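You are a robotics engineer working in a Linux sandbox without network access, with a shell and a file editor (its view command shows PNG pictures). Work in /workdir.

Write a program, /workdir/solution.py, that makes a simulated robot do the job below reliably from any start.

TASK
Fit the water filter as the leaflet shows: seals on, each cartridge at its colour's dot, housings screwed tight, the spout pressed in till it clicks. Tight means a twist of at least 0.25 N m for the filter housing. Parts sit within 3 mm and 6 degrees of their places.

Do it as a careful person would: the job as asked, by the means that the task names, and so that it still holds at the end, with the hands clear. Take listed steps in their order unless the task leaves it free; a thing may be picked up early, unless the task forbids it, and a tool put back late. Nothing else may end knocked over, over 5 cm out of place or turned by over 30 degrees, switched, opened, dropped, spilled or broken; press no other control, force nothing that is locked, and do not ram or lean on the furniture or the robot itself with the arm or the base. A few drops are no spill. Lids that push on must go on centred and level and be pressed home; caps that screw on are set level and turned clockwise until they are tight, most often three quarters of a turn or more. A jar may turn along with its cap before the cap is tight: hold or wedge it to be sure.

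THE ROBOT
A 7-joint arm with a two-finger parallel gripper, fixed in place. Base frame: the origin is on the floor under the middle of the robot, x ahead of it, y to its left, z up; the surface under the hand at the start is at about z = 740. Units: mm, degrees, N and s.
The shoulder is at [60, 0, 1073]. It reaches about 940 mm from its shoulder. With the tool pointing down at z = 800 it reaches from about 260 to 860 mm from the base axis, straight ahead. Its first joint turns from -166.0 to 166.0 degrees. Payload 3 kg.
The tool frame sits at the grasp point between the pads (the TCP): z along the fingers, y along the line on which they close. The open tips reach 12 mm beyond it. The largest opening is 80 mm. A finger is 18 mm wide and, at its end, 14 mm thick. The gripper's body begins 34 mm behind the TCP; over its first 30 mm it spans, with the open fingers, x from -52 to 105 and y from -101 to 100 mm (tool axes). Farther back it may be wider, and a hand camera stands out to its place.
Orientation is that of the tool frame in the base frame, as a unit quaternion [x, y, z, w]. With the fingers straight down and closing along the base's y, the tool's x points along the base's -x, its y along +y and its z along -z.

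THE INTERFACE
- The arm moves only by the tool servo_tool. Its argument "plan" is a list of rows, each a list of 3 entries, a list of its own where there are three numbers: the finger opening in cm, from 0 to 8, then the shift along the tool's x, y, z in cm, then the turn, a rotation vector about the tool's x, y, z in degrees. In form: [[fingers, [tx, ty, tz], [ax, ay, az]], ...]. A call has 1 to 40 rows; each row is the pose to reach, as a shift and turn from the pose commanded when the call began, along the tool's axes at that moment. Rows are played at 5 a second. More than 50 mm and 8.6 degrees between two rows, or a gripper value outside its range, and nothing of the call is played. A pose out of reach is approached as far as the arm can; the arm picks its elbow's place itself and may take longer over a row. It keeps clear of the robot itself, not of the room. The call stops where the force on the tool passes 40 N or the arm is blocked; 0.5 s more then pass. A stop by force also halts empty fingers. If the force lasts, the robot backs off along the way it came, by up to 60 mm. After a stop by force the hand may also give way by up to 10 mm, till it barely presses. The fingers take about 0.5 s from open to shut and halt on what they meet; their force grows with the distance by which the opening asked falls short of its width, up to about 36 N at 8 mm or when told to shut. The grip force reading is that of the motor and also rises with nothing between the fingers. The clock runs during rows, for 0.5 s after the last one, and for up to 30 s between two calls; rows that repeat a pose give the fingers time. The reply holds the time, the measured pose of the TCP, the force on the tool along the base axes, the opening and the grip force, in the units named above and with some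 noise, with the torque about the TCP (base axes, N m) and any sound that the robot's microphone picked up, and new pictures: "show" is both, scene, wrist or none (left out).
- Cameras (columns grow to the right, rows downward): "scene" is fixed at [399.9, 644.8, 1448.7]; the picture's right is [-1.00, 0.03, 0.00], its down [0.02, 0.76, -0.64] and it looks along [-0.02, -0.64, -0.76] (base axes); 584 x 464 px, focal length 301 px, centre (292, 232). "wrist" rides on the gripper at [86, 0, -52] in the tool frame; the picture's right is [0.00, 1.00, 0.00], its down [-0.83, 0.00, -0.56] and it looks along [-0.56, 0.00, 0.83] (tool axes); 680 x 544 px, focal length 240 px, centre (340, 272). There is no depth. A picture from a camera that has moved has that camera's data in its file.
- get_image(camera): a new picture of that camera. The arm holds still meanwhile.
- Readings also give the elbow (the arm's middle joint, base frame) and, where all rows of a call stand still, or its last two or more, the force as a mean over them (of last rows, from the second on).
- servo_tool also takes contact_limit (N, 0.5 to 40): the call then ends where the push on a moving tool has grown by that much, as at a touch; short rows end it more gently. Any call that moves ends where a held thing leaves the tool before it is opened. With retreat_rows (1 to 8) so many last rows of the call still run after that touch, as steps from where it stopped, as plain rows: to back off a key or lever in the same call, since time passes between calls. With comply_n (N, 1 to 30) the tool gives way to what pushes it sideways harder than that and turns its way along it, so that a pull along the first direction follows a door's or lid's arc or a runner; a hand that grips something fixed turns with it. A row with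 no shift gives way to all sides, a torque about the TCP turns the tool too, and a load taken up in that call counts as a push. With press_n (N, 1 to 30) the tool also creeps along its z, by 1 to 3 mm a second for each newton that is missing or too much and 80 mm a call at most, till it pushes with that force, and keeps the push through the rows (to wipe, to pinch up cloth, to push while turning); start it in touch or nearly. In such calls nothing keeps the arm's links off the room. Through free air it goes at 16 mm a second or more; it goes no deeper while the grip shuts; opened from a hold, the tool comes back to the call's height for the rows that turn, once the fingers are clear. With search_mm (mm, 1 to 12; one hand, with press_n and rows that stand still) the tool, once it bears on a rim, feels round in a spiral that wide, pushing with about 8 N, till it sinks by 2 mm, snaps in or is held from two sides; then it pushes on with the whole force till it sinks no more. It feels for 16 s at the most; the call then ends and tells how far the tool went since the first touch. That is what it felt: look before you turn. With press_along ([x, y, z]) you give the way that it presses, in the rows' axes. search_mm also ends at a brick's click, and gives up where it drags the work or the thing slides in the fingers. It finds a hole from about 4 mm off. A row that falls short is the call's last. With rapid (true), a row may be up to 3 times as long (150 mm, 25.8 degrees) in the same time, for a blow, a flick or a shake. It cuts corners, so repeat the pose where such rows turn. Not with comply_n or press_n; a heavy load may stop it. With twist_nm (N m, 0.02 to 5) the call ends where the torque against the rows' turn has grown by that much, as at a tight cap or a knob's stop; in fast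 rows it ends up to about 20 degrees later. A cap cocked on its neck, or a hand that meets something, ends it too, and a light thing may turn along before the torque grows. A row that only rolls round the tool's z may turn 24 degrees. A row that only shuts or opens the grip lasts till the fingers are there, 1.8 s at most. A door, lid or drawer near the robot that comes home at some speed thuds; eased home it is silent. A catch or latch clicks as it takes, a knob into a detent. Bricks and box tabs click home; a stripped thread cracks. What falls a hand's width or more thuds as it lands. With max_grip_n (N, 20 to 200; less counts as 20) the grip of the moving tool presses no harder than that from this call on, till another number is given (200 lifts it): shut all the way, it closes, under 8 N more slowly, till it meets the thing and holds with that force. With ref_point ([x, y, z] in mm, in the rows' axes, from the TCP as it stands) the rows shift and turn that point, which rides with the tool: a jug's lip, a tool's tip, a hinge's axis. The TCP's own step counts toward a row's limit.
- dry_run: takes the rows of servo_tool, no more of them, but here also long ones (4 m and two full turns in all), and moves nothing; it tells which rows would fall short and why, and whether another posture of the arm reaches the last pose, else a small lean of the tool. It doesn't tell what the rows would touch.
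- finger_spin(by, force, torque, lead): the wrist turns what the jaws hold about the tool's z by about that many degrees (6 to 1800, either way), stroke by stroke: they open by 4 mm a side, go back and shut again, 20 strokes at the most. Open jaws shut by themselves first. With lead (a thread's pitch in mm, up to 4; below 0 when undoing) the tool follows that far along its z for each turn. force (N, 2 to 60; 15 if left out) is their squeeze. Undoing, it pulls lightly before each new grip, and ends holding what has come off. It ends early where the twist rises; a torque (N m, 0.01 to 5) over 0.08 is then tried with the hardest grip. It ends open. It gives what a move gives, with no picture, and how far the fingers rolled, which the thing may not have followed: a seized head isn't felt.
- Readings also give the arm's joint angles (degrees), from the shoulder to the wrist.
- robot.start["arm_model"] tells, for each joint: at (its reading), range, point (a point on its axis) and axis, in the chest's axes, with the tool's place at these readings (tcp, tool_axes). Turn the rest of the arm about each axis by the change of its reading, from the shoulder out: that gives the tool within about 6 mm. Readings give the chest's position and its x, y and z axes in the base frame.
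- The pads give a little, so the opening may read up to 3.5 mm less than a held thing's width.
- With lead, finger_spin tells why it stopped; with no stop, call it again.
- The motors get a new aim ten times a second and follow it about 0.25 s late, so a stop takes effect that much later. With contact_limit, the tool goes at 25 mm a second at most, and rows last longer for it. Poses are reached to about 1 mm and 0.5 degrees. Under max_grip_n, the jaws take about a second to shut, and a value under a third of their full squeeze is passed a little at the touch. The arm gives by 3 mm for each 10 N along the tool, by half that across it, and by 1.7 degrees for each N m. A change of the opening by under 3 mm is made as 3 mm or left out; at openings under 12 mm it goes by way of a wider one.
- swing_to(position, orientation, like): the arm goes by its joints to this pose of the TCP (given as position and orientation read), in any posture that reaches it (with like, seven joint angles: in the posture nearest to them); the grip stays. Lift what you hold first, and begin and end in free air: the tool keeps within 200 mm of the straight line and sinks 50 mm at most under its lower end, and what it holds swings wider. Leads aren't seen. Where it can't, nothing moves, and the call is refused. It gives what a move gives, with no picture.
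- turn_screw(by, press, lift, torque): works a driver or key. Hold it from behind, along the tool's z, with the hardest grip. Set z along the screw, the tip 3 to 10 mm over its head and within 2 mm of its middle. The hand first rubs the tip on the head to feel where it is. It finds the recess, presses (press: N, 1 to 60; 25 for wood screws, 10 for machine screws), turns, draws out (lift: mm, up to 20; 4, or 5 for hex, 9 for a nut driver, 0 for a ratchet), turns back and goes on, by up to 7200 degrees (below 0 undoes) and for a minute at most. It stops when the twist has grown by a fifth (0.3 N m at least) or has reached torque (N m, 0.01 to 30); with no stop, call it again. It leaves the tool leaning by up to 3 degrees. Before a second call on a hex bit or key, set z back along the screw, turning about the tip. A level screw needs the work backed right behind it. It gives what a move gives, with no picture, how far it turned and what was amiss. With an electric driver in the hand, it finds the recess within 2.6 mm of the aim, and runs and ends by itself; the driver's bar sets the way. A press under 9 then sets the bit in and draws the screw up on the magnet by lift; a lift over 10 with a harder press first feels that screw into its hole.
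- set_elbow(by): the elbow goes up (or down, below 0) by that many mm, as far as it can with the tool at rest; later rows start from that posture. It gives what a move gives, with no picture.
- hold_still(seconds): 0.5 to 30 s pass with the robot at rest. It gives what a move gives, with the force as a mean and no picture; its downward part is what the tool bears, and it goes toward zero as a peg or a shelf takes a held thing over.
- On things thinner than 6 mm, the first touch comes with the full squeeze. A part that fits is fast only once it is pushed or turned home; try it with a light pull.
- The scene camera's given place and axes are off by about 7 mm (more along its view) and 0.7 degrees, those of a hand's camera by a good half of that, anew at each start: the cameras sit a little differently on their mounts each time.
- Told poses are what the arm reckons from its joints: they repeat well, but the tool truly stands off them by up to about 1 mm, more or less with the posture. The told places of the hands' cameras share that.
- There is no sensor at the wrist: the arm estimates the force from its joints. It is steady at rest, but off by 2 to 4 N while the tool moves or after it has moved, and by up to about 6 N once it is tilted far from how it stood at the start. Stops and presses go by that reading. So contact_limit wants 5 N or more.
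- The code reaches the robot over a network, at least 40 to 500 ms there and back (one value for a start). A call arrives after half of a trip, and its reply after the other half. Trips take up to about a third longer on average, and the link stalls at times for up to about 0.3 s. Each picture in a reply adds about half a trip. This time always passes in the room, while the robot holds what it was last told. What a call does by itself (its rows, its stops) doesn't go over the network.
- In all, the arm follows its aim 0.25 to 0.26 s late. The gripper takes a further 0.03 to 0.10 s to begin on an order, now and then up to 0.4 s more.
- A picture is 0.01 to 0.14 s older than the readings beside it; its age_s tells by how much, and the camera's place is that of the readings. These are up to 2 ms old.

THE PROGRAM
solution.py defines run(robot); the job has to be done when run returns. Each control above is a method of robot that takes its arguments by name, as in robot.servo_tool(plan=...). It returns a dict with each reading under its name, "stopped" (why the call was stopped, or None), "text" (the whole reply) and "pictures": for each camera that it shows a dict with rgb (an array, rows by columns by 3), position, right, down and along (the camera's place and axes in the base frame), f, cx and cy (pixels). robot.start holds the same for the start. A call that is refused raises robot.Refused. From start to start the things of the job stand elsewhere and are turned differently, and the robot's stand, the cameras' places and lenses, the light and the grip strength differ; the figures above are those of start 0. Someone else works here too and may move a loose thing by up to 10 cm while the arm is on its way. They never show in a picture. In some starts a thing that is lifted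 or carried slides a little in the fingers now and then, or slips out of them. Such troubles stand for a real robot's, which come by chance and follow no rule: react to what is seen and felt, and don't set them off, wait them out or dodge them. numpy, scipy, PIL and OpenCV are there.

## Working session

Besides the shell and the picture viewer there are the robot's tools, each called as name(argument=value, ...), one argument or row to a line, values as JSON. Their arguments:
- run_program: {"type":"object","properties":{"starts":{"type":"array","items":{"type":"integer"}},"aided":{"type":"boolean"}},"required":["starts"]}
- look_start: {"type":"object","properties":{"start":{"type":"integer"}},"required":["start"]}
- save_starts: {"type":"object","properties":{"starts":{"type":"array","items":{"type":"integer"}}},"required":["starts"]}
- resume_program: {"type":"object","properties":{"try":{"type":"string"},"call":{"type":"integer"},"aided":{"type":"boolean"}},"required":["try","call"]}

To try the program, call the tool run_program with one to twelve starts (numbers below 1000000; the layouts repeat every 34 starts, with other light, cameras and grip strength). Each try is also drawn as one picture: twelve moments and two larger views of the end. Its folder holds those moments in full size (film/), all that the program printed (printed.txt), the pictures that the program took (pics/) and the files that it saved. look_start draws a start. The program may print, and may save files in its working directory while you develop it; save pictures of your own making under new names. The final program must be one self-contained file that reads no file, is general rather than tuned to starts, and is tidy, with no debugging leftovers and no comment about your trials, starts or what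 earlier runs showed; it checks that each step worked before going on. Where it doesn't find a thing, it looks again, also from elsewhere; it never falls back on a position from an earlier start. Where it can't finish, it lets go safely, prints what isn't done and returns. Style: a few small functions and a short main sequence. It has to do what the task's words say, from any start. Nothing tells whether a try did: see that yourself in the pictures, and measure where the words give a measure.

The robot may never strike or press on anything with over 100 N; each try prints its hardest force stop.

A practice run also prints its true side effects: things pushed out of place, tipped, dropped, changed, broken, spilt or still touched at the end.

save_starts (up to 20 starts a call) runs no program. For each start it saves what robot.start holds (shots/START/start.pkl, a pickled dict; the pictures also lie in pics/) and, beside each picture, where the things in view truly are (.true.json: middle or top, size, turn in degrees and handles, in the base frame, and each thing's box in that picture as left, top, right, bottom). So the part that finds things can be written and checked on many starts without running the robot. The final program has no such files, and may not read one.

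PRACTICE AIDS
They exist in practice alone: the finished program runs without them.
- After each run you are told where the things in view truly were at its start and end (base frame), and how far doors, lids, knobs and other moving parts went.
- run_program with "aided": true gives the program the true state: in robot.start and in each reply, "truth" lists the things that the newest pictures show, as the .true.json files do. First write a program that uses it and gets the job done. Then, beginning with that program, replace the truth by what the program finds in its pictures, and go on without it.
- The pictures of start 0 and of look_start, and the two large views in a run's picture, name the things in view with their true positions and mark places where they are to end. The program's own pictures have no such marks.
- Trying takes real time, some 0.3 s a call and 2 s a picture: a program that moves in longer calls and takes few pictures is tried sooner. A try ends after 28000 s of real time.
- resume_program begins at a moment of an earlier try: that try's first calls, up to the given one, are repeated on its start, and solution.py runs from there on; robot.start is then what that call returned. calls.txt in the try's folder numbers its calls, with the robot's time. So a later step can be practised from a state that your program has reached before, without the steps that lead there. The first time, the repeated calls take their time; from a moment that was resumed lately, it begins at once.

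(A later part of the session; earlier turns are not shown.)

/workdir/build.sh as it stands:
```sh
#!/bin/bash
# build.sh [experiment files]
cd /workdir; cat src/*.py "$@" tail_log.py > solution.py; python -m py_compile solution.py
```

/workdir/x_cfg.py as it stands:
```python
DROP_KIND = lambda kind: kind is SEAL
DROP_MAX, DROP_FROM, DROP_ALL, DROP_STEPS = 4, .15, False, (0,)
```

```bash
cd /workdir; cat src/c_see.py
```

```text
# ---------------------------------------------------------------- seeing

def ramp(value, zero, one):
    return np.clip((value - zero) / (one - zero), 0, 1)


def tints_of(rgb):
    """How far each pixel shows each tint, with the green table as the measure of the light."""
    red, green, blue = cv2.split(rgb)
    table = rgb[(green > 1.15 * np.maximum(red, blue)) & (green > 20)]
    light = np.median(table, 0) / (.68, 1, .75) if len(table) > 2000 else np.full(3, 110)
    red, green, blue = cv2.split(cv2.GaussianBlur(rgb, (0, 0), .6) / light.astype(np.float32))
    level = (red + green + blue) / 3 + .03
    tints = {"plain": ramp((green - np.maximum(red, blue)) / level, .22, .1),
             "blue": ramp((blue - green) / level, .1, .5),
             "orange": ramp((red - green) / level, .05, .3)}
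    grey = tints["plain"] * (1 - tints["blue"]) * (1 - tints["orange"])
    return {**tints, "grey": grey, "black": grey * ramp(level, .6, .35), "white": grey * ramp(level, .55, .8)}


def sample(image, pixels):
    pixels = (pixels - .5).astype(np.float32)
    return cv2.remap(image, pixels[..., 0], pixels[..., 1], cv2.INTER_LINEAR)


def hand_boxes(opening):
    """Boxes, as low and high corner in the tool's frame, that hold the fingers, the palm and the camera."""
    gap = opening / 2
    finger = np.array([((-9, gap, -6), (9, gap + 14, 12)), ((-11, gap, -34), (11, gap + 27, -6))])
    return np.vstack([finger, np.sort(finger * (1, -1, 1), 1),
                      [((-32, -102, -105), (32, 102, -34)), ((-52, -45, -200), (50, 45, -40))],
                      [((30, -25, -110), (110, 25, -38))]])


class View:
    """A picture from the wrist camera."""

    def __init__(self, picture, tool, opening):
        self.rgb = picture["rgb"].astype(np.float32)
        self.tints = tints_of(self.rgb)
        self.tool = tool
        self.told = np.eye(4)
        self.told[:3, :3] = Rotation.from_matrix(np.column_stack([picture[k] for k in ("right", "down", "along")])).as_matrix()
        self.told[:3, 3] = picture["position"]
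        self.camera = self.told
        self.focal, self.centre = picture["f"], np.array([picture["cx"], picture["cy"]])
        self.opening = opening
        self.remount(np.eye(4))

    def remount(self, mount):
        """Takes in how the camera truly sits on the hand, and marks the pixels that the hand leaves free."""
        self.camera = self.told @ mount
        self.free = np.zeros(self.rgb.shape[:2], np.float32)
        self.free[4:-4, 4:-4] = 1
        for low, high in hand_boxes(self.opening)[:5]:
            corners = apply(inv(self.camera) @ self.tool, block(low - 2, high + 2, 1000))
            cv2.fillConvexPoly(self.free, cv2.convexHull(self.pixels(corners).astype(np.int32)), 0)

    def pixels(self, points):
        """Where points, given in the camera's frame, lie in the picture."""
        return points[..., :2] / np.maximum(points[..., 2:], 1) * self.focal + self.centre


def blend(views, tint, points, unseen=0):
    """The mean of a tint at a grid of points, over the views that see them."""
    total, count = .05 * unseen, .05
    for view in views:
        pixels = view.pixels(apply(inv(view.camera), points))
        seen = sample(view.free, pixels)
        total, count = total + seen * sample(view.tints[tint], pixels), count + seen
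    return total / count


def likeness(views, probes, where):
    """How well probes suit the views at a pose."""
    return sum(weight * blend(views, tint, apply(where, points)[None]).mean() for points, tint, weight in probes)


def grid(reach, height=0):
    ticks = np.arange(-reach, reach + 1, CELL)
    return np.stack(np.meshgrid(ticks, ticks, [height], indexing="ij"), -1)[:, :, 0]


def search(views, kind, origin, reach, allowed=None, most=1, askew=()):
    """Scores and poses, best first, at which a kind's probes suit the views, within reach of a pose on the table."""
    rim = int(max(norm(points, axis=1).max() for points, _, _ in kind.probes) / CELL) + 2
    layer = lru_cache(None)(lambda tint, z: blend(views, tint, apply(origin, grid(reach + rim * CELL, z))))
    cells, ways = grid(reach), [*kind.stances, *askew]
    size = len(cells)
    scores = np.zeros((len(ways), size, size), np.float32)
    for score, stance in zip(scores, ways):
        for points, tint, weight in kind.probes:
            for i, j, k in np.round(apply(stance, points) / (CELL, CELL, 2)).astype(int) + (rim, rim, 0):
                score += weight / len(points) * layer(tint, 2 * k)[i:i + size, j:j + size]
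    best = scores.max(0)
    if allowed:
        best[~allowed(apply(origin, cells))] = -9
    for _ in range(most):
        i, j = np.unravel_index(best.argmax(), best.shape)
        yield best[i, j], origin @ nudge(cells[i, j]) @ ways[scores[:, i, j].argmax()]
        cv2.circle(best, (int(j), int(i)), 24 // CELL, -9, -1)


def outline(pixels):
    """Spots round a cloud of pixels: the two points that each lies between, their shares, the outward normal."""
    ends = cv2.convexHull(pixels.astype(np.float32), returnPoints=False).ravel()
    ends = np.column_stack([ends, np.roll(ends, -1)])
    sides = pixels[ends[:, 1]] - pixels[ends[:, 0]]
    lengths = norm(sides, axis=1) + 1e-9
    reached = np.cumsum(lengths)
    count = int(np.clip(reached[-1] / 3, 12, 120))
    marks = (np.arange(count) + .5) * reached[-1] / count
    side = np.searchsorted(reached, marks)
    share = (reached[side] - marks) / lengths[side]
    return ends[side], np.column_stack([share, 1 - share])[..., None], sides[side, ::-1] * (1, -1) / lengths[side, None]


def silhouette(view, kind, relative):
    """The outline of a shape at a pose in the camera's frame, as far as it shows: ends, shares, normals and tints."""
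    clouds = [(points, view.pixels(apply(relative, points)), tint) for points, tint in kind.pieces]
    inside = {tint: np.zeros_like(view.free) for _, tint in kind.pieces}
    for _, pixels, tint in clouds:
        for covered in {tint, "plain"} & set(inside):
            cv2.fillConvexPoly(inside[covered], cv2.convexHull(pixels.astype(np.int32)), 1)
    found = []
    for points, pixels, tint in clouds:
        ends, shares, normals = outline(pixels)
        spots = (pixels[ends] * shares).sum(1)[None]
        seen = ((sample(view.free, spots) > .99) & (sample(inside[tint], spots + 2.5 * normals) < .5))[0]
        found.append((points[ends][seen], shares[seen], normals[seen], np.full(seen.sum(), tint)))
    return [np.concatenate(column) for column in zip(*found)]


def edge_offsets(view, spots, normals, tints, reach, any_edge):
    """How far along its normal from each spot the picture has an edge, best one where the tint ends; nan for none."""
    steps = np.arange(-reach - 3, reach + 3.1, .5)
    line = spots[:, None] + normals[:, None] * steps[:, None]
    slope = norm(gaussian_filter1d(sample(view.rgb, line), 1.2, 1, 1), axis=2)
    shown = sum(sample(view.tints[tint], line) * (tints == tint)[:, None] for tint in set(tints))
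    before, peak, after = slope[:, 5:-7], slope[:, 6:-6], slope[:, 7:-5]
    drop = shown[:, 2:-10] - shown[:, 10:-2] + any_edge * ramp(peak, 0, 8)
    merit = ((peak >= before) & (peak > after) & (drop > .25)) * drop * np.sqrt(peak)
    best = np.arange(len(spots)), merit.argmax(1)
    fine = (before - after)[best] / (2 * (before - 2 * peak + after)[best] - 1e-9)
    return np.where(merit[best] > 0, steps[6:-6][best[1]] + fine / 2, np.nan)


def match_edges(view, kind, relative, reach, any_edge=0):
    """Pairs the shape's outline with edges in the picture."""
    ends, shares, normals, tints = silhouette(view, kind, relative)
    spots = (view.pixels(apply(relative, ends)) * shares).sum(1)
    offsets = edge_offsets(view, spots, normals, tints, reach, any_edge) if len(spots) else np.zeros(0)
    return ends, shares, normals, spots + normals * offsets[:, None]


def fit(views, kind, relative, spread, reaches=(6, 3, 2, 1.5), any_edge=0):
    """The numbers, about as large as spread, for which relative(numbers, view) lays the shape on the edges.

    Also gives the share of the outline that then lies on an edge.
    """
    def misses(units):
        return np.concatenate([
            (((view.pixels(apply(relative(units * spread, view), ends)) * shares).sum(1) - edges) * normals).sum(1)
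            for view, (ends, shares, normals, edges) in zip(views, pairs)])

    units, unit = np.zeros(len(spread)), np.eye(len(spread))
    for reach in reaches:
        pairs = [match_edges(view, kind, relative(units * spread, view), reach, any_edge) for view in views]
        for _ in range(4):
            left = np.nan_to_num(misses(units))
            slopes = np.array([np.nan_to_num(misses(units + 1e-3 * change)) - left for change in unit]) / 1e-3
            weighted = slopes / (max(.4, reach / 4) ** 2 + left ** 2)
            units = units - np.linalg.solve(weighted @ slopes.T + 5 * unit, weighted @ left + 5 * units)
    left = np.abs(misses(units))
    return units * spread, np.sum(left < 1) / max(len(left), 30)
```

```bash
cd /workdir; cat src/d_arm.py
```

```text
# ---------------------------------------------------------------- the arm

class Arm:
    """The robot, moved from pose to pose."""

    def __init__(self, robot):
        self.robot = robot
        self.model = {key: np.array(value, float) for key, value in robot.start["arm_model"].items()}
        self.chest = nudge(robot.start["chest position"])
        self.shoulder = apply(self.chest, self.model["point"][0]) * (1, 1, 0)
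        self.opening = 80
        self.mount = np.eye(4)
        self.note(robot.start)

    def note(self, reply):
        self.reply, self.width = reply, reply["width"]
        self.tool = nudge(reply["position"], Rotation.from_quat(reply["orientation"]).as_rotvec(degrees=True))
        return reply

    def bearing(self, where):
        return bearing(where[:3, 3] - self.shoulder)

    def polar(self, direction, radius, height):
        return self.shoulder + apply(pose(spin=direction), (radius, 0, height))

    def forward(self, joints):
        """The tool's pose at these joint angles, and how it changes with each; a turn counts at 200 mm."""
        chain, points, axes = self.chest, [], []
        for angle, point, axis in zip(joints - self.model["at"], self.model["point"], self.model["axis"]):
            points.append(apply(chain, point))
            axes.append(chain[:3, :3] @ axis)
            chain = chain @ nudge(point, axis * angle) @ nudge(-point)
        tool = chain @ nudge(self.model["tcp"], Rotation.from_matrix(self.model["tool_axes"].T).as_rotvec(degrees=True))
        return tool, np.radians(np.hstack([np.cross(axes, tool[:3, 3] - points), 200 * np.array(axes)]).T)

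    def posture(self, goal, joints=None):
        """Joint angles, with the elbow up and well within their ranges, that reach the goal; else None."""
        if joints is None:
            roll = self.bearing(goal) - bearing(goal[:3, 1]) + 90
            joints = np.array([self.bearing(goal), 20, 0, 110, 0, 50, (roll + 225) % 360 - 225])
        low, high = self.model["range"].T + [(10, 10, 10, 32, 10, 12, 10), [-10] * 7]
        for _ in range(40):
            tool, change = self.forward(joints)
            error = np.r_[goal[:3, 3] - tool[:3, 3], 200 * np.radians(turn_of(goal @ inv(tool)))]
            undo = change.T @ inv(change @ change.T + 1e-3 * np.eye(6))
            step = undo @ error - (np.eye(7) - undo @ change) @ (joints * (0, 0, .6, 0, .1, 0, 0))
            if norm(error) < .5 and norm(step) < .5:
                break
            joints = np.clip(joints + step / max(1, norm(step) / 25), low, high)
        return joints if norm(error) < 2 else None

    def aloft(self, tool, height=CLEAR):
        """A pose above a pose, and as much nearer and more upright as it has to be for the arm to reach it."""
        above = raised(tool, max(0, height - tool[2, 3]))
        easy = downward(self.polar(self.bearing(tool), 560, above[2, 3]), bearing(tool[:3, 1]) - 90)
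        return next((row for row in [above] + between(above, easy, 15, 5) if self.posture(row) is not None), easy)

    def arc(self, start, goal):
        """Poses on the way that the joints take from start to goal."""
        first, last = self.posture(start, np.array(self.reply["joint angles"])), self.posture(goal)
        if first is None or last is None:
            return None
        count = int(abs(last - first).max() / 12) + 1
        return [start] + [self.forward(first + (last - first) * k / count)[0] for k in range(1, count)] + [goal]

    def call(self, control, **arguments):
        """Uses one of the robot's controls. Gives why it stopped, or None."""
        try:
            return self.note(getattr(self.robot, control)(**arguments))["stopped"]
        except self.robot.Refused as refusal:
            raise Trouble(refusal) from refusal

    def swing(self, goal):
        joints, orientation = self.posture(goal), Rotation.from_matrix(goal[:3, :3]).as_quat()
        if joints is None:
            raise Trouble("a pose is out of reach")
        try:
            stopped = self.call("swing_to", position=goal[:3, 3].tolist(), orientation=orientation.tolist(), like=joints.tolist())
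        except Trouble:
            way = self.arc(self.tool, goal)
            stopped = self.move(*way) if way else "there is no way to a pose"
        if stopped:
            raise Trouble(stopped)

    def play(self, poses, **options):
        ways = [inv(self.tool) @ goal for goal in poses]
        plan = [[self.opening / 10, (way[:3, 3] / 10).tolist(), turn_of(way).tolist()] for way in ways]
        return self.call("servo_tool", plan=plan, **options)

    def move(self, *goals, **options):
        """Goes straight from goal to goal, and raises Trouble if it is stopped."""
        rows = [row for a, b in zip((self.tool, *goals), goals) for row in between(a, b)]
        for k in range(0, len(rows), 20):
            stopped = self.play(rows[k:k + 20], **options)
            if stopped:
                raise Trouble(stopped)

    def settle(self, goal):
        for _ in range(3):
            if distance(self.tool, goal) > .5 or norm(turn_of(inv(self.tool) @ goal)) > .3:
                self.move(goal)

    def feel(self, goal):
        """Goes toward the goal, slowly at the end, till it meets something. Tells whether it did."""
        rows = between(self.tool, goal, 1.5)
        return bool(self.play(rows[-9::-12][::-1] + rows[-8:], contact_limit=7))

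    def press(self, force, poses=None, **options):
        """Presses straight down, on the spot unless poses are given."""
        self.play(poses or [self.tool] * 10, press_n=force, press_along=(-self.tool[2, :3]).tolist(), **options)

    def rise(self):
        if self.tool[2, 3] < CLEAR - 3:
            self.move(self.aloft(self.tool))

    def hover(self, goal):
        """Brings the empty hand to a pose from above."""
        self.rise()
        self.swing(self.aloft(goal))
        self.move(goal)

    def jaws(self, opening, **options):
        self.opening = opening
        self.play([self.tool] * 3, **options)

    def look(self):
        self.play([self.tool] * 2, show="wrist")
        view = View(self.reply["pictures"]["wrist"], self.tool, self.width)
        view.remount(self.mount)
        return view

    def look_from(self, goal):
        self.swing(goal)
        return self.look()
```

```bash
cd /workdir; cat src/e_find.py
```

```text
# ---------------------------------------------------------------- finding things

def refine(views, kind, guess, spread, **options):
    """The pose near the guess, moved along the base's axes, that suits the pictures best, and how well."""
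    def moved(numbers):
        return nudge(guess[:3, 3] + numbers[:3], numbers[3:]) @ nudge(-guess[:3, 3]) @ guess

    numbers, support = fit(views, kind, lambda x, view: inv(view.camera) @ moved(x), np.array(spread), **options)
    return moved(numbers), support


def locate(views, kind, guess, **options):
    """The same for a loose thing, which may be the other way round or, if nothing else suits, lean on something."""
    lies = 45 < lean_of(guess) < 135
    turned = pose(guess[:3, 3], bearing(-guess[:3, 2]), lean_of(guess)) if lies else guess @ pose(lean=180)
    spin = 0 if kind is SEAL and lean_of(guess) < 5 else 20
    fits = [refine(views, kind, start, (20, 20, 0, 0, 0, spin), **options)
            for start in ([guess, turned] if kind is HOUSING else [guess])]
    where, support = max(fits, key=lambda found: found[1])
    if support < (.85 if kind is SEAL else .6) and kind.grips:
        leaning, better = refine(views, kind, where, (20, 20, 10, 15, 15, spin), **options)
        if better > support + .12:
            return leaning, better
    return where, support


def on_table(where):
    return pose((*where[:2, 3], TABLE), bearing(where[:3, 0]))


def spot_head(arm):
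    """The head's rough pose, looked for from ever more directions."""
    ahead = arm.bearing(arm.tool)
    for radius, aside in product((460, 580), (0, 40, -40, 80, -80, 120, -120)):
        direction = np.clip(ahead + aside, -150, 150)
        view = arm.look_from(downward(arm.polar(direction, radius, TABLE + 300), direction))
        for _, guess in search([view], HEAD, on_table(arm.tool), 560, most=2):
            head, support = refine([view], HEAD, guess, (20, 20, 4, .5, .5, 10))
            if support > .6:
                return on_table(head)
    raise Trouble("the filter head was not found")


def circle(arm, head):
    """Close views from all sides of the head."""
    stops = (-30, 200, -90), (-30, 160, 0), (90, 200, 0), (90, 200, 90), (0, 160, 180), (90, 200, 180)
    return [arm.look_from(downward(apply(head, (along, 0, height)), arm.bearing(head) + spin)) for along, height, spin in stops]


def sweep(arm, head, shift=0):
    """Views of the whole table, from the far side and from the near side."""
    ahead = arm.bearing(head) + shift
    far = [downward(arm.polar(ahead + aside, 700, TABLE + 290), ahead + aside + 180, -18) for aside in (28, 0, -34)]
    near = [downward(arm.polar(ahead + aside, 470, TABLE + 290), ahead + aside) for aside in (-34, 0, 24)]
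    return [arm.look_from(goal) for goal in far + near]


def calibrate(arm, views, rough):
    """The head's exact pose. Finds, along with it, how the camera truly sits on the hand."""
    def head(numbers):
        return rough @ pose((*numbers[:2], 0), numbers[2])

    numbers, support = fit(views, HEAD, lambda x, view: inv(view.told @ nudge(x[3:6], x[6:])) @ head(x),
                           np.array([20, 20, 5, 8, 8, 8, 1, 1, 1]), (14, 9, 5, 3, 2, 1.5))
    print('calib', numbers.round(2), round(support, 2))  # DEV
    if support < .6:
        raise Trouble("the filter head could not be measured")
    arm.mount = nudge(numbers[3:6], numbers[6:])
    for view in views:
        view.remount(arm.mount)
    return head(numbers)


def read_dots(views, head):
    """The colours of the dots, pin by pin."""
    dots = np.array([[apply(head @ pin, DOT) for pin in PINS]])
    shown = {tint: blend(views, tint, dots)[0] for tint in CARTRIDGES}
    return max(permutations(CARTRIDGES), key=lambda order: sum(shown[tint][k] for k, tint in enumerate(order)))


def table_edges(views, head):
    """The green table's outline, as rows (a, b, c) for which a x + b y + c is the distance beyond an edge."""
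    cells = apply(head, grid(720))
    green = cv2.erode((blend(views, "plain", cells, 1) < .4).astype(np.uint8), np.ones((5, 5)))
    labels = cv2.connectedComponents(green)[1]
    return ConvexHull(cells[labels == np.bincount(labels[labels > 0]).argmax(), :2]).equations


def look_down(arm, spot):
    """A view from straight above a spot on the table."""
    camera = downward(spot + (0, 0, 300), bearing(spot - arm.shoulder) + 180, -18)
    arm.hover(arm.aloft(camera @ nudge(-CAMERA)))
    return arm.look()


def look_into(arm, stand):
    """The pose of a spout that is upright in the stand, and whether there is one."""
    views = [look_down(arm, stand.pose[:3, 3])]
    stand.pose = locate(views, STAND, stand.pose)[0]
    where = max(spun(stand.pose @ SPOUT.stances[0], 1), key=lambda way: likeness(views, NECK_FROM_ABOVE, way))
    print('   spout in stand', round(likeness(views, NECK_FROM_ABOVE, where), 2), TRUTH(arm, SPOUT, where))  # DEV
    return where, likeness(views, NECK_FROM_ABOVE, where) > .55


class Bench:
    """What is on the table."""

    def __init__(self, arm):
        self.arm = arm
        rough = spot_head(arm)
        close, wide = circle(arm, rough), sweep(arm, rough)
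        self.head = Thing(HEAD, calibrate(arm, close + wide, rough))
        self.dots = read_dots(close, self.head.pose)
        self.edges = table_edges(wide, self.head.pose)
        self.leaflet = Thing(LEAFLET, next(search(wide, LEAFLET, self.head.pose @ nudge((0, 240, 0)), 160))[1])
        self.fitted, self.loose, self.held, self.origin, self.mishap = [], [], None, None, False
        self.update(wide)

    def inset(self, points):
        """How far points lie within the table's edges."""
        return -(points[..., :2] @ self.edges[:, :2].T + self.edges[:, 2]).max(-1)

    def is_clear(self, points):
        """Whether points lie over the table and beside the leaflet."""
        to_leaflet = apply(inv(self.leaflet.pose), points)
        return (self.inset(points) > 12) & ((abs(to_leaflet[..., 0]) > 220) | (to_leaflet[..., 1] < -8))

    def is_open(self, points):
        """Whether they lie beside the head, too."""
        return self.is_clear(points) & (abs(apply(inv(self.head.pose), points)[..., :2] - (30, -8)) > (165, 58)).any(-1)

    def on_pin(self, where):
        return lean_of(where) < 30 and any(norm((inv(self.head.pose @ pin) @ where)[:2, 3]) < 7 for pin in PINS)

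    def on_rest(self, seal):
        """The rest on which a seal lies flat, or None."""
        return next((rest for rest in self.of(REST) if lean_of(seal.pose) < 5
                     and (abs((inv(rest.pose) @ seal.pose)[:3, 3] - (0, 0, 14)) < (120, 8, 2.5)).all()), None)

    def find(self, kind, wide, close):
        """The loose things of a kind: on the open table in the wide views, in any way near the head in the close ones."""
        wanted, matches, found = kind.count - sum(thing.kind is kind for thing in self.fitted), [], []
        searches = [(wide, search(wide, kind, self.head.pose, 640, self.is_open, kind.count + 3))]
        if close:
            searches += [(close, search(close, kind, self.head.pose @ nudge((0, 50, 0)), 260, self.is_clear, kind.count + 3, kind.askew))]
        for views, guesses in searches if wanted else ():
            for score, guess in guesses:
                where, support = locate(views, kind, guess)
                print('   cand', kind.name, where[:3, 3], round(lean_of(where)), round(score, 2), round(support, 2)) if VERBOSE else 0  # DEV
                if support > .35 and score * support > .09 and not self.on_pin(where):
                    matches.append((score * support, where))
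        for _, where in sorted(matches, key=lambda match: -match[0]):
            if all(distance(where, other.pose) > 30 for other in found):
                found.append(Thing(kind, where))
        return found[:wanted]

    def look_over(self, shift=0):
        wide = sweep(self.arm, self.head.pose, shift)
        spots = apply(self.head.pose, [(-160, -40, 0), (0, -40, 0), (160, -40, 0), (160, 150, 0), (0, 150, 0), (-160, 150, 0)])
        self.update(wide, [look_down(self.arm, spot) for spot in spots if self.mishap])

    def update(self, wide, close=()):
        self.loose = [thing for kind in (REST, STAND, SEAL, *CANS) for thing in self.find(kind, wide, close)]
        upright = [look_into(self.arm, stand) for stand in self.of(STAND)]
        self.loose += [Thing(SPOUT, where) for where, seen in upright if seen] or self.find(SPOUT, wide, close)
        print('   loose', [(t.kind.name[:3], *apply(inv(self.head.pose), t.pose[:3, 3]).round().astype(int).tolist(), round(lean_of(t.pose))) for t in self.loose])  # DEV
        for seal in self.of(SEAL):
            rest = self.on_rest(seal)
            if rest:
                along = (inv(rest.pose) @ seal.pose)[0, 3]
                seal.pose = pose((*seal.pose[:2, 3], TABLE + 14), bearing(rest.pose[:3, 0]) + np.copysign(90, along))

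    def of(self, kind):
        return [thing for thing in self.loose if thing.kind is kind]

    def things(self):
        return [self.head, self.leaflet] + self.fitted + self.loose
```

```bash
cd /workdir; cat src/f_plan.py
```

```text
# ---------------------------------------------------------------- planning

def gap(points, boxes):
    """The least distance from points to boxes."""
    points = points[norm(points, axis=1) < 260]
    beyond = np.maximum(abs(points[:, None] - boxes.mean(1)) - (boxes[:, 1] - boxes[:, 0]) / 2, 0)
    return norm(beyond, axis=2).min(initial=50)


class Room:
    """Tells how far the hand, and what it holds, keep from the things on the table."""

    def __init__(self, things, opening, touched=(), spare=0):
        """The fingers may come near the touched things, and with their tips by spare nearer to any other."""
        self.boxes = hand_boxes(opening)
        self.tips, self.corners = (np.vstack([block(*box, 1000) for box in part]) for part in np.split(self.boxes, [4]))
        self.boxes[:4] -= (0, 0, spare)
        self.all = np.vstack([thing.points() for thing in things])
        self.untouched = np.vstack([thing.points() for thing in things if thing not in touched])

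    def __call__(self, tool, held=None):
        if apply(tool, self.tips)[:, 2].min() < TABLE - 1:
            return 0
        gaps = [gap(apply(inv(tool), self.untouched), self.boxes[:4]), gap(apply(inv(tool), self.all), self.boxes[4:]),
                apply(tool, self.corners)[:, 2].min() - TABLE]
        if held:
            own = Thing(held.kind, np.eye(4)).points()
            gaps.append(gap(apply(inv(tool @ held.pose), self.all), np.array([[own.min(0), own.max(0)]])))
        return min(gaps)


def is_handy(kind, where, grip):
    """Whether the tool points down well enough and, on a lying part, has its fingers side by side."""
    tool = where @ grip
    return lean_of(tool) > 123 and (kind is SEAL or is_upright(where) or abs(tool[2, 1]) < .1)


def effort(arm, room, tool, rise):
    """How awkward it is to work at a pose, and the wrist's roll there; infinite where it can't be done."""
    look = backed(tool, BACK)
    clear = min(map(room, (tool, backed(tool, 25), backed(tool, 50), look, raised(look, 60), raised(tool, rise / 2))))
    joints = arm.posture(tool) if clear > 3 else None
    if joints is None or any(arm.posture(near, joints) is None for near in (look, raised(tool, rise))):
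        return np.inf, 0
    return 4 * max(0, 16 - clear) + 1.5 * max(0, 58 - joints[3]) + max(0, abs(joints[4]) - 40) / 2 + max(0, 10 - joints[5]), joints[6]


def choose(bench, part, start, goals, grips=None):
    """The easiest grip on a part that lies at start, and goal for it; or None."""
    arm, kind = bench.arm, part.kind
    others = [thing for thing in bench.things() if thing is not part]
    touched = bench.of(REST) + bench.of(SEAL) if kind is SEAL and bench.on_rest(part) else ()
    rooms = Room(others, kind.opening, touched, 4 * (kind is SEAL)), Room(others, kind.widths[1] + 12, [bench.head])
    known = {}

    def cost(end, tool):
        key = end, (tool.round(1) + 0).tobytes()
        if key not in known:
            known[key] = effort(arm, rooms[end], tool, kind.rise)
        return known[key]

    pairs = [(360 - lean_of(start @ grip) - lean_of(goal @ grip), grip, goal)
             for grip in grips or kind.grips if is_handy(kind, start, grip) for goal in goals if is_handy(kind, goal, grip)]
    best, chosen = np.inf, None
    for tilts, grip, goal in sorted(pairs, key=lambda pair: pair[0]):
        first, roll = cost(0, start @ grip) if tilts / 2 < best else (np.inf, 0)
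        if tilts / 2 + first < best:
            second, last_roll = cost(1, goal @ grip)
            total = tilts / 2 + first + second + abs(last_roll - roll) / 20 + abs(last_roll + 45) / 40
            if total < best:
                best, chosen = total, (grip, goal)
    if chosen: print('   choose', kind.name[:3], round(best), ' '.join('%d/%d/%d' % (180 - lean_of(t), abs(np.degrees(np.arcsin(t[2, 1]))) + .5, round(bearing(t[:3, 1]) - 90 - arm.bearing(t)) % 360) for t in (start @ chosen[0], chosen[1] @ chosen[0])))  # DEV
    return chosen


def free_spots(bench, part, count=3):
    """Clear places on the table, handy for the arm and near the part, as poses."""
    arm = bench.arm
    spots = np.array([arm.polar(arm.bearing(part.pose) + aside, radius, TABLE) for aside in range(-70, 71, 3) for radius in range(420, 701, 20)])
    clear = cKDTree(np.vstack([thing.points()[:, :2] for thing in bench.things() if thing is not part])).query(spots[:, :2])[0]
    merit = np.minimum(np.minimum(clear, bench.inset(spots)), 130) - norm(spots - part.pose[:3, 3], axis=1) / 12
    merit -= abs(norm((spots - arm.shoulder)[:, :2], axis=1) - 540) / 8
    found = []
    for _ in range(count):
        found.append(spots[merit.argmax()])
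        merit[norm(spots - found[-1], axis=1) < 70] = -np.inf
    return [nudge(spot) for spot in found]


def standing(bench, part):
    """Poses in which a part would stand upright, in its stand or on a free spot."""
    spots = [stand.pose for stand in bench.of(STAND)] if part.kind is SPOUT else free_spots(bench, part)
    return [goal for spot in spots for goal in spun(spot @ part.kind.stances[0])]


def lying(bench, part):
    """Poses on free spots in which a part would lie so that it can be stood up."""
    ways = [spot @ pose(spin=bench.arm.bearing(spot) + side) @ part.kind.stances[1]
            for spot in free_spots(bench, part) for side in (-70, 70)]
    return [way for way in ways if choose(bench, part, way, standing(bench, part))]


def pinches(seal):
    """Grips from above on the wall of a seal that lies anyhow; a tilted hand takes it with the pads' lower corners."""
    for side, flip, tilt, depth in product(range(0, 360, 15), (0, 180), (0, -20, 20, -35, 35), (1.5, 6)):
        wall = seal.pose @ pose(spin=side) @ nudge((0, 25, 0))
        tool = downward(wall[:3, 3], bearing(wall[:3, 0]) + flip, tilt)
        corner = np.array([9 * np.sign(-tool[2, 0] * abs(tilt)), 0, 12])
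        tool = tool @ nudge(-corner * (.6, 0, 1))
        if abs(wall[2, 0]) < .5:
            yield inv(seal.pose) @ raised(tool, wall[2, 3] - depth - apply(tool, corner)[2])


def tipping(bench, seal):
    """Poses on free spots from which a seal, let go, falls flat."""
    lean = min(lean_of(seal.pose), 180 - lean_of(seal.pose))
    level = np.cross(seal.pose[:3, 2], (0, 0, np.copysign(1, seal.pose[2, 2])))
    tipped = nudge(turn=level * max(0, lean - 65)) @ nudge(-seal.pose[:3, 3]) @ seal.pose
    return [goal for spot in free_spots(bench, seal) for goal in spun(raised(spot, 8 + 25 * np.sin(np.radians(lean))) @ tipped, 45)]


def first_move(bench, options):
    """The first part, with a grip and a goal, that can be brought to one of the poses that its function gives; or None."""
    for part, goals in options:
        chosen = choose(bench, part, part.pose, goals(bench, part), goals is tipping and list(pinches(part)))
        if chosen:
            return part, *chosen


def next_move(bench, parts, seats):
    """A move of one of the parts to a seat if that can be, else to a handier place."""
    return first_move(bench, [(part, lambda *_: seats) for part in parts if lean_of(part.pose) < 25]
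                      + [(part, tipping if part.kind is SEAL else standing) for part in parts]
                      + [(part, lying) for part in parts if part.kind in CANS])


def clearing_move(bench, parts):
    """A move that takes a neighbour of the parts out of the way."""
    apart = {other: min(distance(other.pose, part.pose) for part in parts)
             for other in bench.loose if other.kind in CANS and other not in parts}
    return first_move(bench, [(other, standing) for other in sorted(apart, key=apart.get) if apart[other] < 170])


def pushes(bench, part):
    """Ways to push a lying part into the open with the shut fingers: how awkward, the tool's first pose and its last."""
    others = [thing for thing in bench.things() if thing is not part]
    before, after = Room(bench.things(), 0), Room(others, 0)
    crowd = cKDTree(after.all[:, :2])
    for quarter in range(0, 360, 90):
        direction = bearing(part.pose[:3, 2]) + quarter
        way = pose(spin=direction)[:3, 0]
        swept = [part.points() + way * gone for gone in (0, 20, 40, 60)]
        space = [min(crowd.query(points[:, :2])[0].min(), bench.inset(points).min(), 50) for points in swept]
        if space[-1] < space[0] + 15 or min(space) < space[0] - 2:
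            continue
        for spin, tilt, height in product(range(0, 360, 90), (0, -30, 30), (21, 47)[:1 + (part.kind is HOUSING)]):
            middle = downward((*part.pose[:2, 3], TABLE + height), direction + spin, tilt)
            behind = (nudge(-way * back) @ middle for back in range(20, 100, 3))
            first = next((tool for tool in behind if gap(apply(inv(tool), swept[0]), after.boxes) > 6), middle)
            last = nudge(way * 66) @ first
            if all(after(row) > 3 for row in between(first, last, 15)):
                cost = effort(bench.arm, before, first, 40)[0] + effort(bench.arm, after, last, 40)[0]
                if cost < np.inf:
                    yield cost + abs(tilt) - 3 * space[-1], first, last
```

```bash
cd /workdir; cat src/g_act.py src/z_dev.py tail_log.py; cat sub.py; cat ev.py
```

```text
# ---------------------------------------------------------------- handling

def close_on(arm, kind, tool):
    """Goes in to a pose and shuts the fingers there."""
    arm.opening = kind.opening
    arm.move(backed(tool, 45), contact_limit=12)
    arm.settle(backed(tool, 45))
    if not arm.feel(tool):
        arm.settle(tool)
    if distance(arm.tool, tool) > 4:
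        raise Trouble(f"the hand met something on its way to the {kind.name}")
    arm.jaws(0, max_grip_n=kind.squeeze)
    if not kind.widths[0] < arm.width < kind.widths[1]:
        raise Trouble(f"the grip on the {kind.name} reads {arm.width} mm")


def look_closely(bench, part, grip):
    """Brings the open hand over a part. Gives the part's exact pose, and whether it was seen there."""
    arm, above = bench.arm, backed(part.pose @ grip, BACK)
    arm.opening = 80
    if part.kind is SPOUT and is_upright(part.pose):
        found = look_into(arm, bench.of(STAND)[0])
        arm.hover(above)
        return found
    arm.hover(above)
    where, support = locate([arm.look()], part.kind, part.pose, any_edge=.3)
    print('   support', round(support, 2))  # DEV
    return where, support > .5


def take(bench, part, grip):
    """Picks a part up."""
    arm, kind = bench.arm, part.kind
    where, seen = look_closely(bench, part, grip)
    print('   take', kind.name, where[:3, 3], 'moved', where[:3, 3] - part.pose[:3, 3], TRUTH(arm, kind, where))  # DEV
    if not seen or distance(where @ grip, part.pose @ grip) > 12 or where[:3, 2] @ part.pose[:3, 2] < .9:
        raise Trouble(f"the {kind.name} is not where it was")
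    part.pose = where
    close_on(arm, kind, where @ grip)
    bench.loose.remove(part)
    missed = inv(arm.tool) @ where @ grip
    centred = nudge(missed[:3, 3] * (kind is not SEAL, 0, 1), turn_of(missed) * (0, 1, 0))
    bench.held, bench.origin = Thing(kind, centred @ inv(grip)), where
    arm.move(raised(arm.tool, kind.rise))


def carry(bench, goal):
    """Takes the held part to a pose of the tool, no higher than it has to."""
    arm = bench.arm
    room = Room(bench.things(), arm.width)
    for height in range(TABLE, CLEAR + 100, 15):
        way = arm.arc(arm.aloft(arm.tool, height), arm.aloft(goal, height))
        if way and all(room(row, bench.held) > 12 for a, b in zip(way, way[1:]) for row in between(a, b, 15, 5)):
            print('   carry at', height)  # DEV
            return arm.move(*way, goal)
    raise Trouble("there is no free way for the part")


def measure_held(arm, held):
    """Looks at how a cartridge or a housing sits in the fingers. A slide is believed only if it suits clearly better."""
    def slid(numbers):
        return nudge(numbers[:3], numbers[3:]) @ held.pose

    def attempt(play, *reaches):
        return fit(views, held.kind, lambda x, view: inv(view.camera) @ view.tool @ slid(x),
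                   np.array([play, .7, play, .7, play, 1]), (*reaches, 4, 2, 1.5), any_edge=.3)

    views = [arm.look()]
    near = attempt(1)
    far = max(attempt(6, 12, 7), attempt(6, 30, 30, 20, 12, 7), key=lambda found: found[1])
    numbers, support = far if far[1] > max(.55, near[1] + .1) else near
    print('   held', numbers, round(near[1], 2), round(far[1], 2), TRUTH(arm, held.kind, arm.tool @ slid(numbers)))  # DEV
    held.pose = slid(numbers)


def lower(bench, goal):
    """Carries the held part over a pose and sets it down there. If it bears on a rim, it is tried a little aside."""
    arm, held, kind = bench.arm, bench.held, bench.held.kind
    carry(bench, raised(goal, kind.rise) @ inv(held.pose))
    for along, across in ((0, 0), (2, 0), (-2, 0), (0, 2), (0, -2), (4, 0), (-4, 0)):
        if kind in CANS:
            measure_held(arm, held)
        if kind is SPOUT: arm.look()  # DEV
        tool = goal @ inv(held.pose)
        tool[:3, 3] += apply(pose(spin=bearing(tool[:3, 1])), (across, along, 0))
        arm.settle(raised(tool, kind.rise))
        arm.feel(raised(tool, -4))
        short = (arm.tool - tool)[2, 3]
        print('   lowered', (arm.tool - tool)[:3, 3], arm.reply['force'], TRUTH(arm, kind, arm.tool @ held.pose))  # DEV
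        if arm.width < kind.widths[0]:
            raise Trouble(f"the {kind.name} slipped out of the fingers")
        if short < kind.slack:
            return
        arm.move(raised(arm.tool, kind.rise - short))
    raise Trouble(f"the {kind.name} does not go down to its place")


def release(bench):
    arm = bench.arm
    arm.jaws(min(80, arm.width + 16))
    bench.held = None
    arm.move(backed(arm.tool, BACK))


def push_clear(bench, parts):
    """Pushes one of the parts that lie hemmed in into the open. Tells whether there was a way to."""
    arm, ways = bench.arm, [way for part in parts if part.kind is not SEAL and not is_upright(part.pose) for way in pushes(bench, part)]
    if ways:
        cost, first, last = min(ways, key=lambda way: way[0])
        print('   push', cost, first[:3, 3], last[:3, 3], lean_of(first))  # DEV
        arm.opening = 0
        arm.hover(backed(first, BACK))
        arm.move(first, last, contact_limit=12)
        arm.move(backed(between(last, first, 10)[0], BACK))
        arm.opening = 80
        arm.rise()
        bench.look_over()
    return bool(ways)


def bring(bench, kind, seats=()):
    """Sets a part of a kind down at one of the seats, after what other moves that takes. The fingers stay shut.

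    Without seats, it stands all parts of the kind upright.
    """
    for _ in range(12):
        parts = [part for part in bench.of(kind) if seats or not is_upright(part.pose)]
        if not parts and seats:
            raise Trouble(f"no {kind.name} was found")
        if not parts:
            return
        parts.sort(key=lambda part: lean_of(part.pose) + (inv(bench.head.pose) @ part.pose)[0, 3] / 10)
        move = next_move(bench, parts, seats)
        if not move and push_clear(bench, parts):
            continue
        move = move or clearing_move(bench, parts)
        if not move:
            break
        part, grip, goal = move
        take(bench, part, grip)
        lower(bench, goal)
        if any(goal is seat for seat in seats):
            return
        release(bench)
        bench.loose.append(Thing(part.kind, goal))
        if part.kind is SEAL:
            bench.look_over()
    raise Trouble(f"there is no way to take the {kind.name}")


def let_go(bench):
    """Frees the hand and takes it up. What it still holds goes back to where it was, or is eased down on the spot."""
    arm = bench.arm
    arm.play([arm.tool] * 5)
    if bench.held and arm.width > bench.held.kind.widths[0]:
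        try:
            arm.move(raised(arm.tool, 20))
            lower(bench, bench.origin)
        except Trouble:
            arm.feel(raised(arm.tool, TABLE + 12 - arm.tool[2, 3]))
    if arm.opening < 80:
        release(bench)
    arm.opening = 80
    arm.rise()


# ---------------------------------------------------------------- the steps

def over(arm, seat, height):
    """A handy pose for the tool, pointing down over a seat."""
    return downward(apply(seat, (0, 0, height)), arm.bearing(seat) + 45)


def inspect(bench, kind, seat):
    """Looks whether a part is at its seat at all, and whether it is home there."""
    sway = 8 if kind is SEAL else 1
    where, support = refine([bench.arm.look()], kind, seat, (.7, .7, 5, sway, sway, 0), reaches=(10, 6, 3, 2, 1.5), any_edge=.3)
    print('   inspect', kind.name, (where - seat)[:3, 3], round(lean_of(where), 1), round(support, 2), TRUTH(bench.arm, kind, seat))  # DEV
    return support > .55, support > .55 and distance(where, seat) < 2.5 and lean_of(where) < 6


def is_there(bench, kind, seat):
    """Whether a part has come to its seat before; that is looked into only after a mishap."""
    if not bench.mishap:
        return False
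    bench.arm.hover(over(bench.arm, seat, 110))
    return inspect(bench, kind, seat)[0]


def put_seal(bench, kind, seat):
    """Lets a seal drop round its boss and, if it hangs, works it down with the finger tips."""
    arm = bench.arm
    if not is_there(bench, kind, seat):
        bring(bench, kind, spun(raised(seat, 17)))
        arm.opening = 12
        arm.play([nudge((*(arm.tool - seat)[:2, 3] / 8, 1)) @ arm.tool] * 4)
        bench.held = None
        arm.move(raised(arm.tool, 25))
        arm.opening = 80
        arm.move(backed(arm.tool, 50))
    for spin in (0, 60, -60):
        there, home = inspect(bench, kind, seat)
        if home or not there:
            return home
        tool = over(arm, seat, 14) @ pose(spin=spin)
        arm.opening = 47
        arm.hover(raised(tool, 45))
        arm.settle(raised(tool, 45))
        arm.feel(tool)
        print('   pushed', (arm.tool - tool)[:3, 3], TRUTH(arm, kind, seat))  # DEV
        if distance(arm.tool, tool) > 2.5:
            arm.press(8, [arm.tool @ pose(spin=turn) for turn in (0, 10, 20, 10, 0, -10, -20, -10, 0)])
        print('   pressed', (arm.tool - tool)[:3, 3], TRUTH(arm, kind, seat))  # DEV
        release(bench)
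    return inspect(bench, kind, seat)[1]


def put_cartridge(bench, kind, seat):
    """Sets a cartridge on its pin. The housings are stood up first, as fitted parts would leave no room for that."""
    if all(thing.kind is SEAL for thing in bench.fitted):
        bring(bench, HOUSING)
    if not is_there(bench, kind, seat):
        bring(bench, kind, spun(seat))
        release(bench)
    return inspect(bench, kind, seat)[1]


def put_housing(bench, kind, seat):
    """Sets a housing on its thread and screws it down till it is tight."""
    arm = bench.arm
    if not is_there(bench, kind, seat):
        bring(bench, kind, spun(raised(seat, 6)))
    if bench.held and lean_of(arm.tool) < 177:
        release(bench)
    if not bench.held:
        arm.hover(over(arm, seat, 95))
        close_on(arm, kind, over(arm, seat, 45))
    bench.held = None
    tight = any("torque" in (arm.call("finger_spin", by=400, force=20, torque=.4, lead=3) or "") for _ in range(4))
    arm.opening = 72
    arm.move(backed(arm.tool, BACK))
    return tight and inspect(bench, kind, seat)[1]


def put_spout(bench, kind, seat):
    """Puts the spout in its socket and presses ever harder till it clicks."""
    arm = bench.arm
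    bring(bench, kind, [seat])
    for force in (15, 20, 25, 30, None):
        if force:
            arm.press(force)
        else:
            arm.play(between(arm.tool, raised(arm.tool, -8), .4))
        print('   press', force, arm.tool[:3, 3], arm.reply.get('heard'), arm.reply['force'], TRUTH(arm, kind, seat))  # DEV
        if arm.reply.get("heard"):
            release(bench)
            return True
    return False


def steps(bench):
    """The leaflet's steps, each a list of jobs: what does the job, the kind of part and its seat."""
    head = bench.head.pose
    pins = [head @ pin for pin in PINS]
    return [[(put_seal, SEAL, raised(pin, 32)) for pin in pins],
            [(put_cartridge, CARTRIDGES[tint], raised(pin, 81)) for pin, tint in zip(pins, bench.dots)],
            [(put_housing, HOUSING, raised(pin, 85)) for pin in pins],
            [(put_spout, SPOUT, head @ SOCKET @ pose((0, 0, 30), -90))]]


def work_through(bench, jobs):
    """Does the jobs of a step. After a failure it looks over the table anew, and that job waits till last."""
    for attempt, shift in enumerate((0, 0, 8, -8, 16, -16, 0, 8)):
        try:
            if attempt:
                let_go(bench)
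                bench.look_over(shift)
            while jobs:
                put, kind, seat = jobs[0]
                print(f'[{len(_LOG)}]', kind.name)  # DEV
                if not put(bench, kind, seat):
                    raise Trouble(f"the {kind.name} is not home")
                bench.fitted.append(Thing(kind, seat))
                jobs.pop(0)
            return
        except Trouble as trouble:
            print(f"A try failed: {trouble}")
            bench.arm.look()  # DEV
            bench.mishap = True
            jobs.append(jobs.pop(0))
    raise Trouble("too many tries failed")


def survey(arm):
    """What is on the table, looked for anew if the head is not made out."""
    for _ in range(2):
        with suppress(Trouble):
            return Bench(arm)
    return Bench(arm)


def run(robot):
    arm, bench, left = Arm(robot), None, ["seals", "cartridges", "housings", "spout"]
    try:
        bench = survey(arm)
        _STATE.update(head=bench.head.pose, mount=arm.mount)  # DEV
        for jobs in steps(bench):
            work_through(bench, jobs)
            left.pop(0)
    except Trouble as trouble:
        print(f"Not done: {', '.join(left)} ({trouble})")
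    if bench:
        with suppress(Trouble):
            let_go(bench)




def TRUTH(arm, kind, where):  # DEV
    c = apply(where, (28, 0, 71.3)) if kind is SPOUT else where[:3, 3]  # DEV
    ts = [t for t in arm.reply.get('truth') or [] if t['name'].endswith(kind.name)]  # DEV
    if not ts: return ''  # DEV
    t = min(ts, key=lambda t: norm(c - t['centre']))  # DEV
    return 'T%s tilt %s/%.0f' % ((t['centre'] - c).round(1), t['tilt'], lean_of(where)) + (' yaw %.1f' % ((t['yaw'] - 90 - bearing(where[:3, 0]) + 180) % 360 - 180) if kind is SPOUT else '')  # DEV

# ======== dev logging
import pickle as _pk, traceback as _tb, time as _time
np.set_printoptions(precision=2,suppress=True,linewidth=170)
_LOG=[]; _STATE={}
import builtins as _bi
def print(*a,**k):
    with open('dbg.txt','a') as f: _bi.print(*a,file=f)
    if not str(a[0]).startswith((' ','[','calib')): _bi.print(*[str(x)[-300:] for x in a])
class _Proxy:
    def __init__(s,r): s._r=r; s.start=r.start; s.Refused=r.Refused
    def __getattr__(s,n):
        f=getattr(s._r,n)
        def g(**k):
            try: r=f(**k)
            except s._r.Refused as e:
                print('REFUSED',n,e); raise
            e={a:b for a,b in r.items() if a!='pictures'}; e['call']=n; e['args']=k
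            e['pictures']={c:{a:b for a,b in p.items() if a!='rgb'} for c,p in r.get('pictures',{}).items()}
            _LOG.append(e)
            if r.get('stopped') or r.get('heard'): print('   #%d'%len(_LOG),n,np.array(r.get('position')),r.get('width'),str(r.get('stopped'))[:90],r.get('heard') or '')
            return r
        return g
_main=globals().get('experiment') or run
def run(robot):
    try: _main(_Proxy(robot))
    except Exception: print('CRASH',_tb.format_exc())
    _pk.dump({'log':_LOG,'state':_STATE,'start':{a:b for a,b in robot.start.items() if a!='pictures'}},open('log.pkl','wb'))
def sub(f,a,b):
    f='/workdir/src/'+f; s=open(f).read(); assert s.count(a)==1,(f,a,s.count(a)); open(f,'w').write(s.replace(a,b))
def swap(f,a,b,new):
    "replace from the text a up to (not including) the text b"
    f='/workdir/src/'+f; s=open(f).read(); i=s.index(a); j=s.index(b,i+1) if b else len(s); open(f,'w').write(s[:i]+new+s[j:])
"""events from an aided log: jumps of things that the hand does not explain"""
import sys,glob,pickle,numpy as np
from scipy.spatial.transform import Rotation as R
np.set_printoptions(precision=1,suppress=True,linewidth=170)
for d in sorted(glob.glob(sys.argv[1])):
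    L=pickle.load(open(d+'/log.pkl','rb'))['log']; print('==',d)
    prev=None
    for n,e in enumerate(L,1):
        T=e.get('truth') or []; p=np.array(e['position']); M=R.from_quat(e['orientation']).as_matrix()
        shut=e['call']=='servo_tool' and e['args']['plan'][-1][0]==0
        if shut and T:
            c=[t for t in T if t['name'].split()[-1] in('seal','cartridge','housing','spout')]
            if prev: c=[t for t in c if t['name']==prev[0]]
            if not c: continue
            t=min(c,key=lambda t:np.linalg.norm(t['centre']-p)); rel=M.T@(t['centre']-p)
            if prev and np.linalg.norm(rel-prev[1])>1.8: print(' #%d'%n,t['name'],'rel',prev[1],'->',rel,'tilt',prev[2],t['tilt'],'w',e['width'],'rows',len(e['args']['plan']),'z',p[2],(e['stopped'] or '')[:60])
            prev=(t['name'],rel,t['tilt'])
        else: prev=None
```

```bash
cd /workdir; ./build.sh x_cfg.py x_drop.py; ls runs | tail -10
```

```text
023_start96
023_start98
024_start100
024_start101
024_start103
024_start105
024_start107
024_start109
024_start111
024_start113
```

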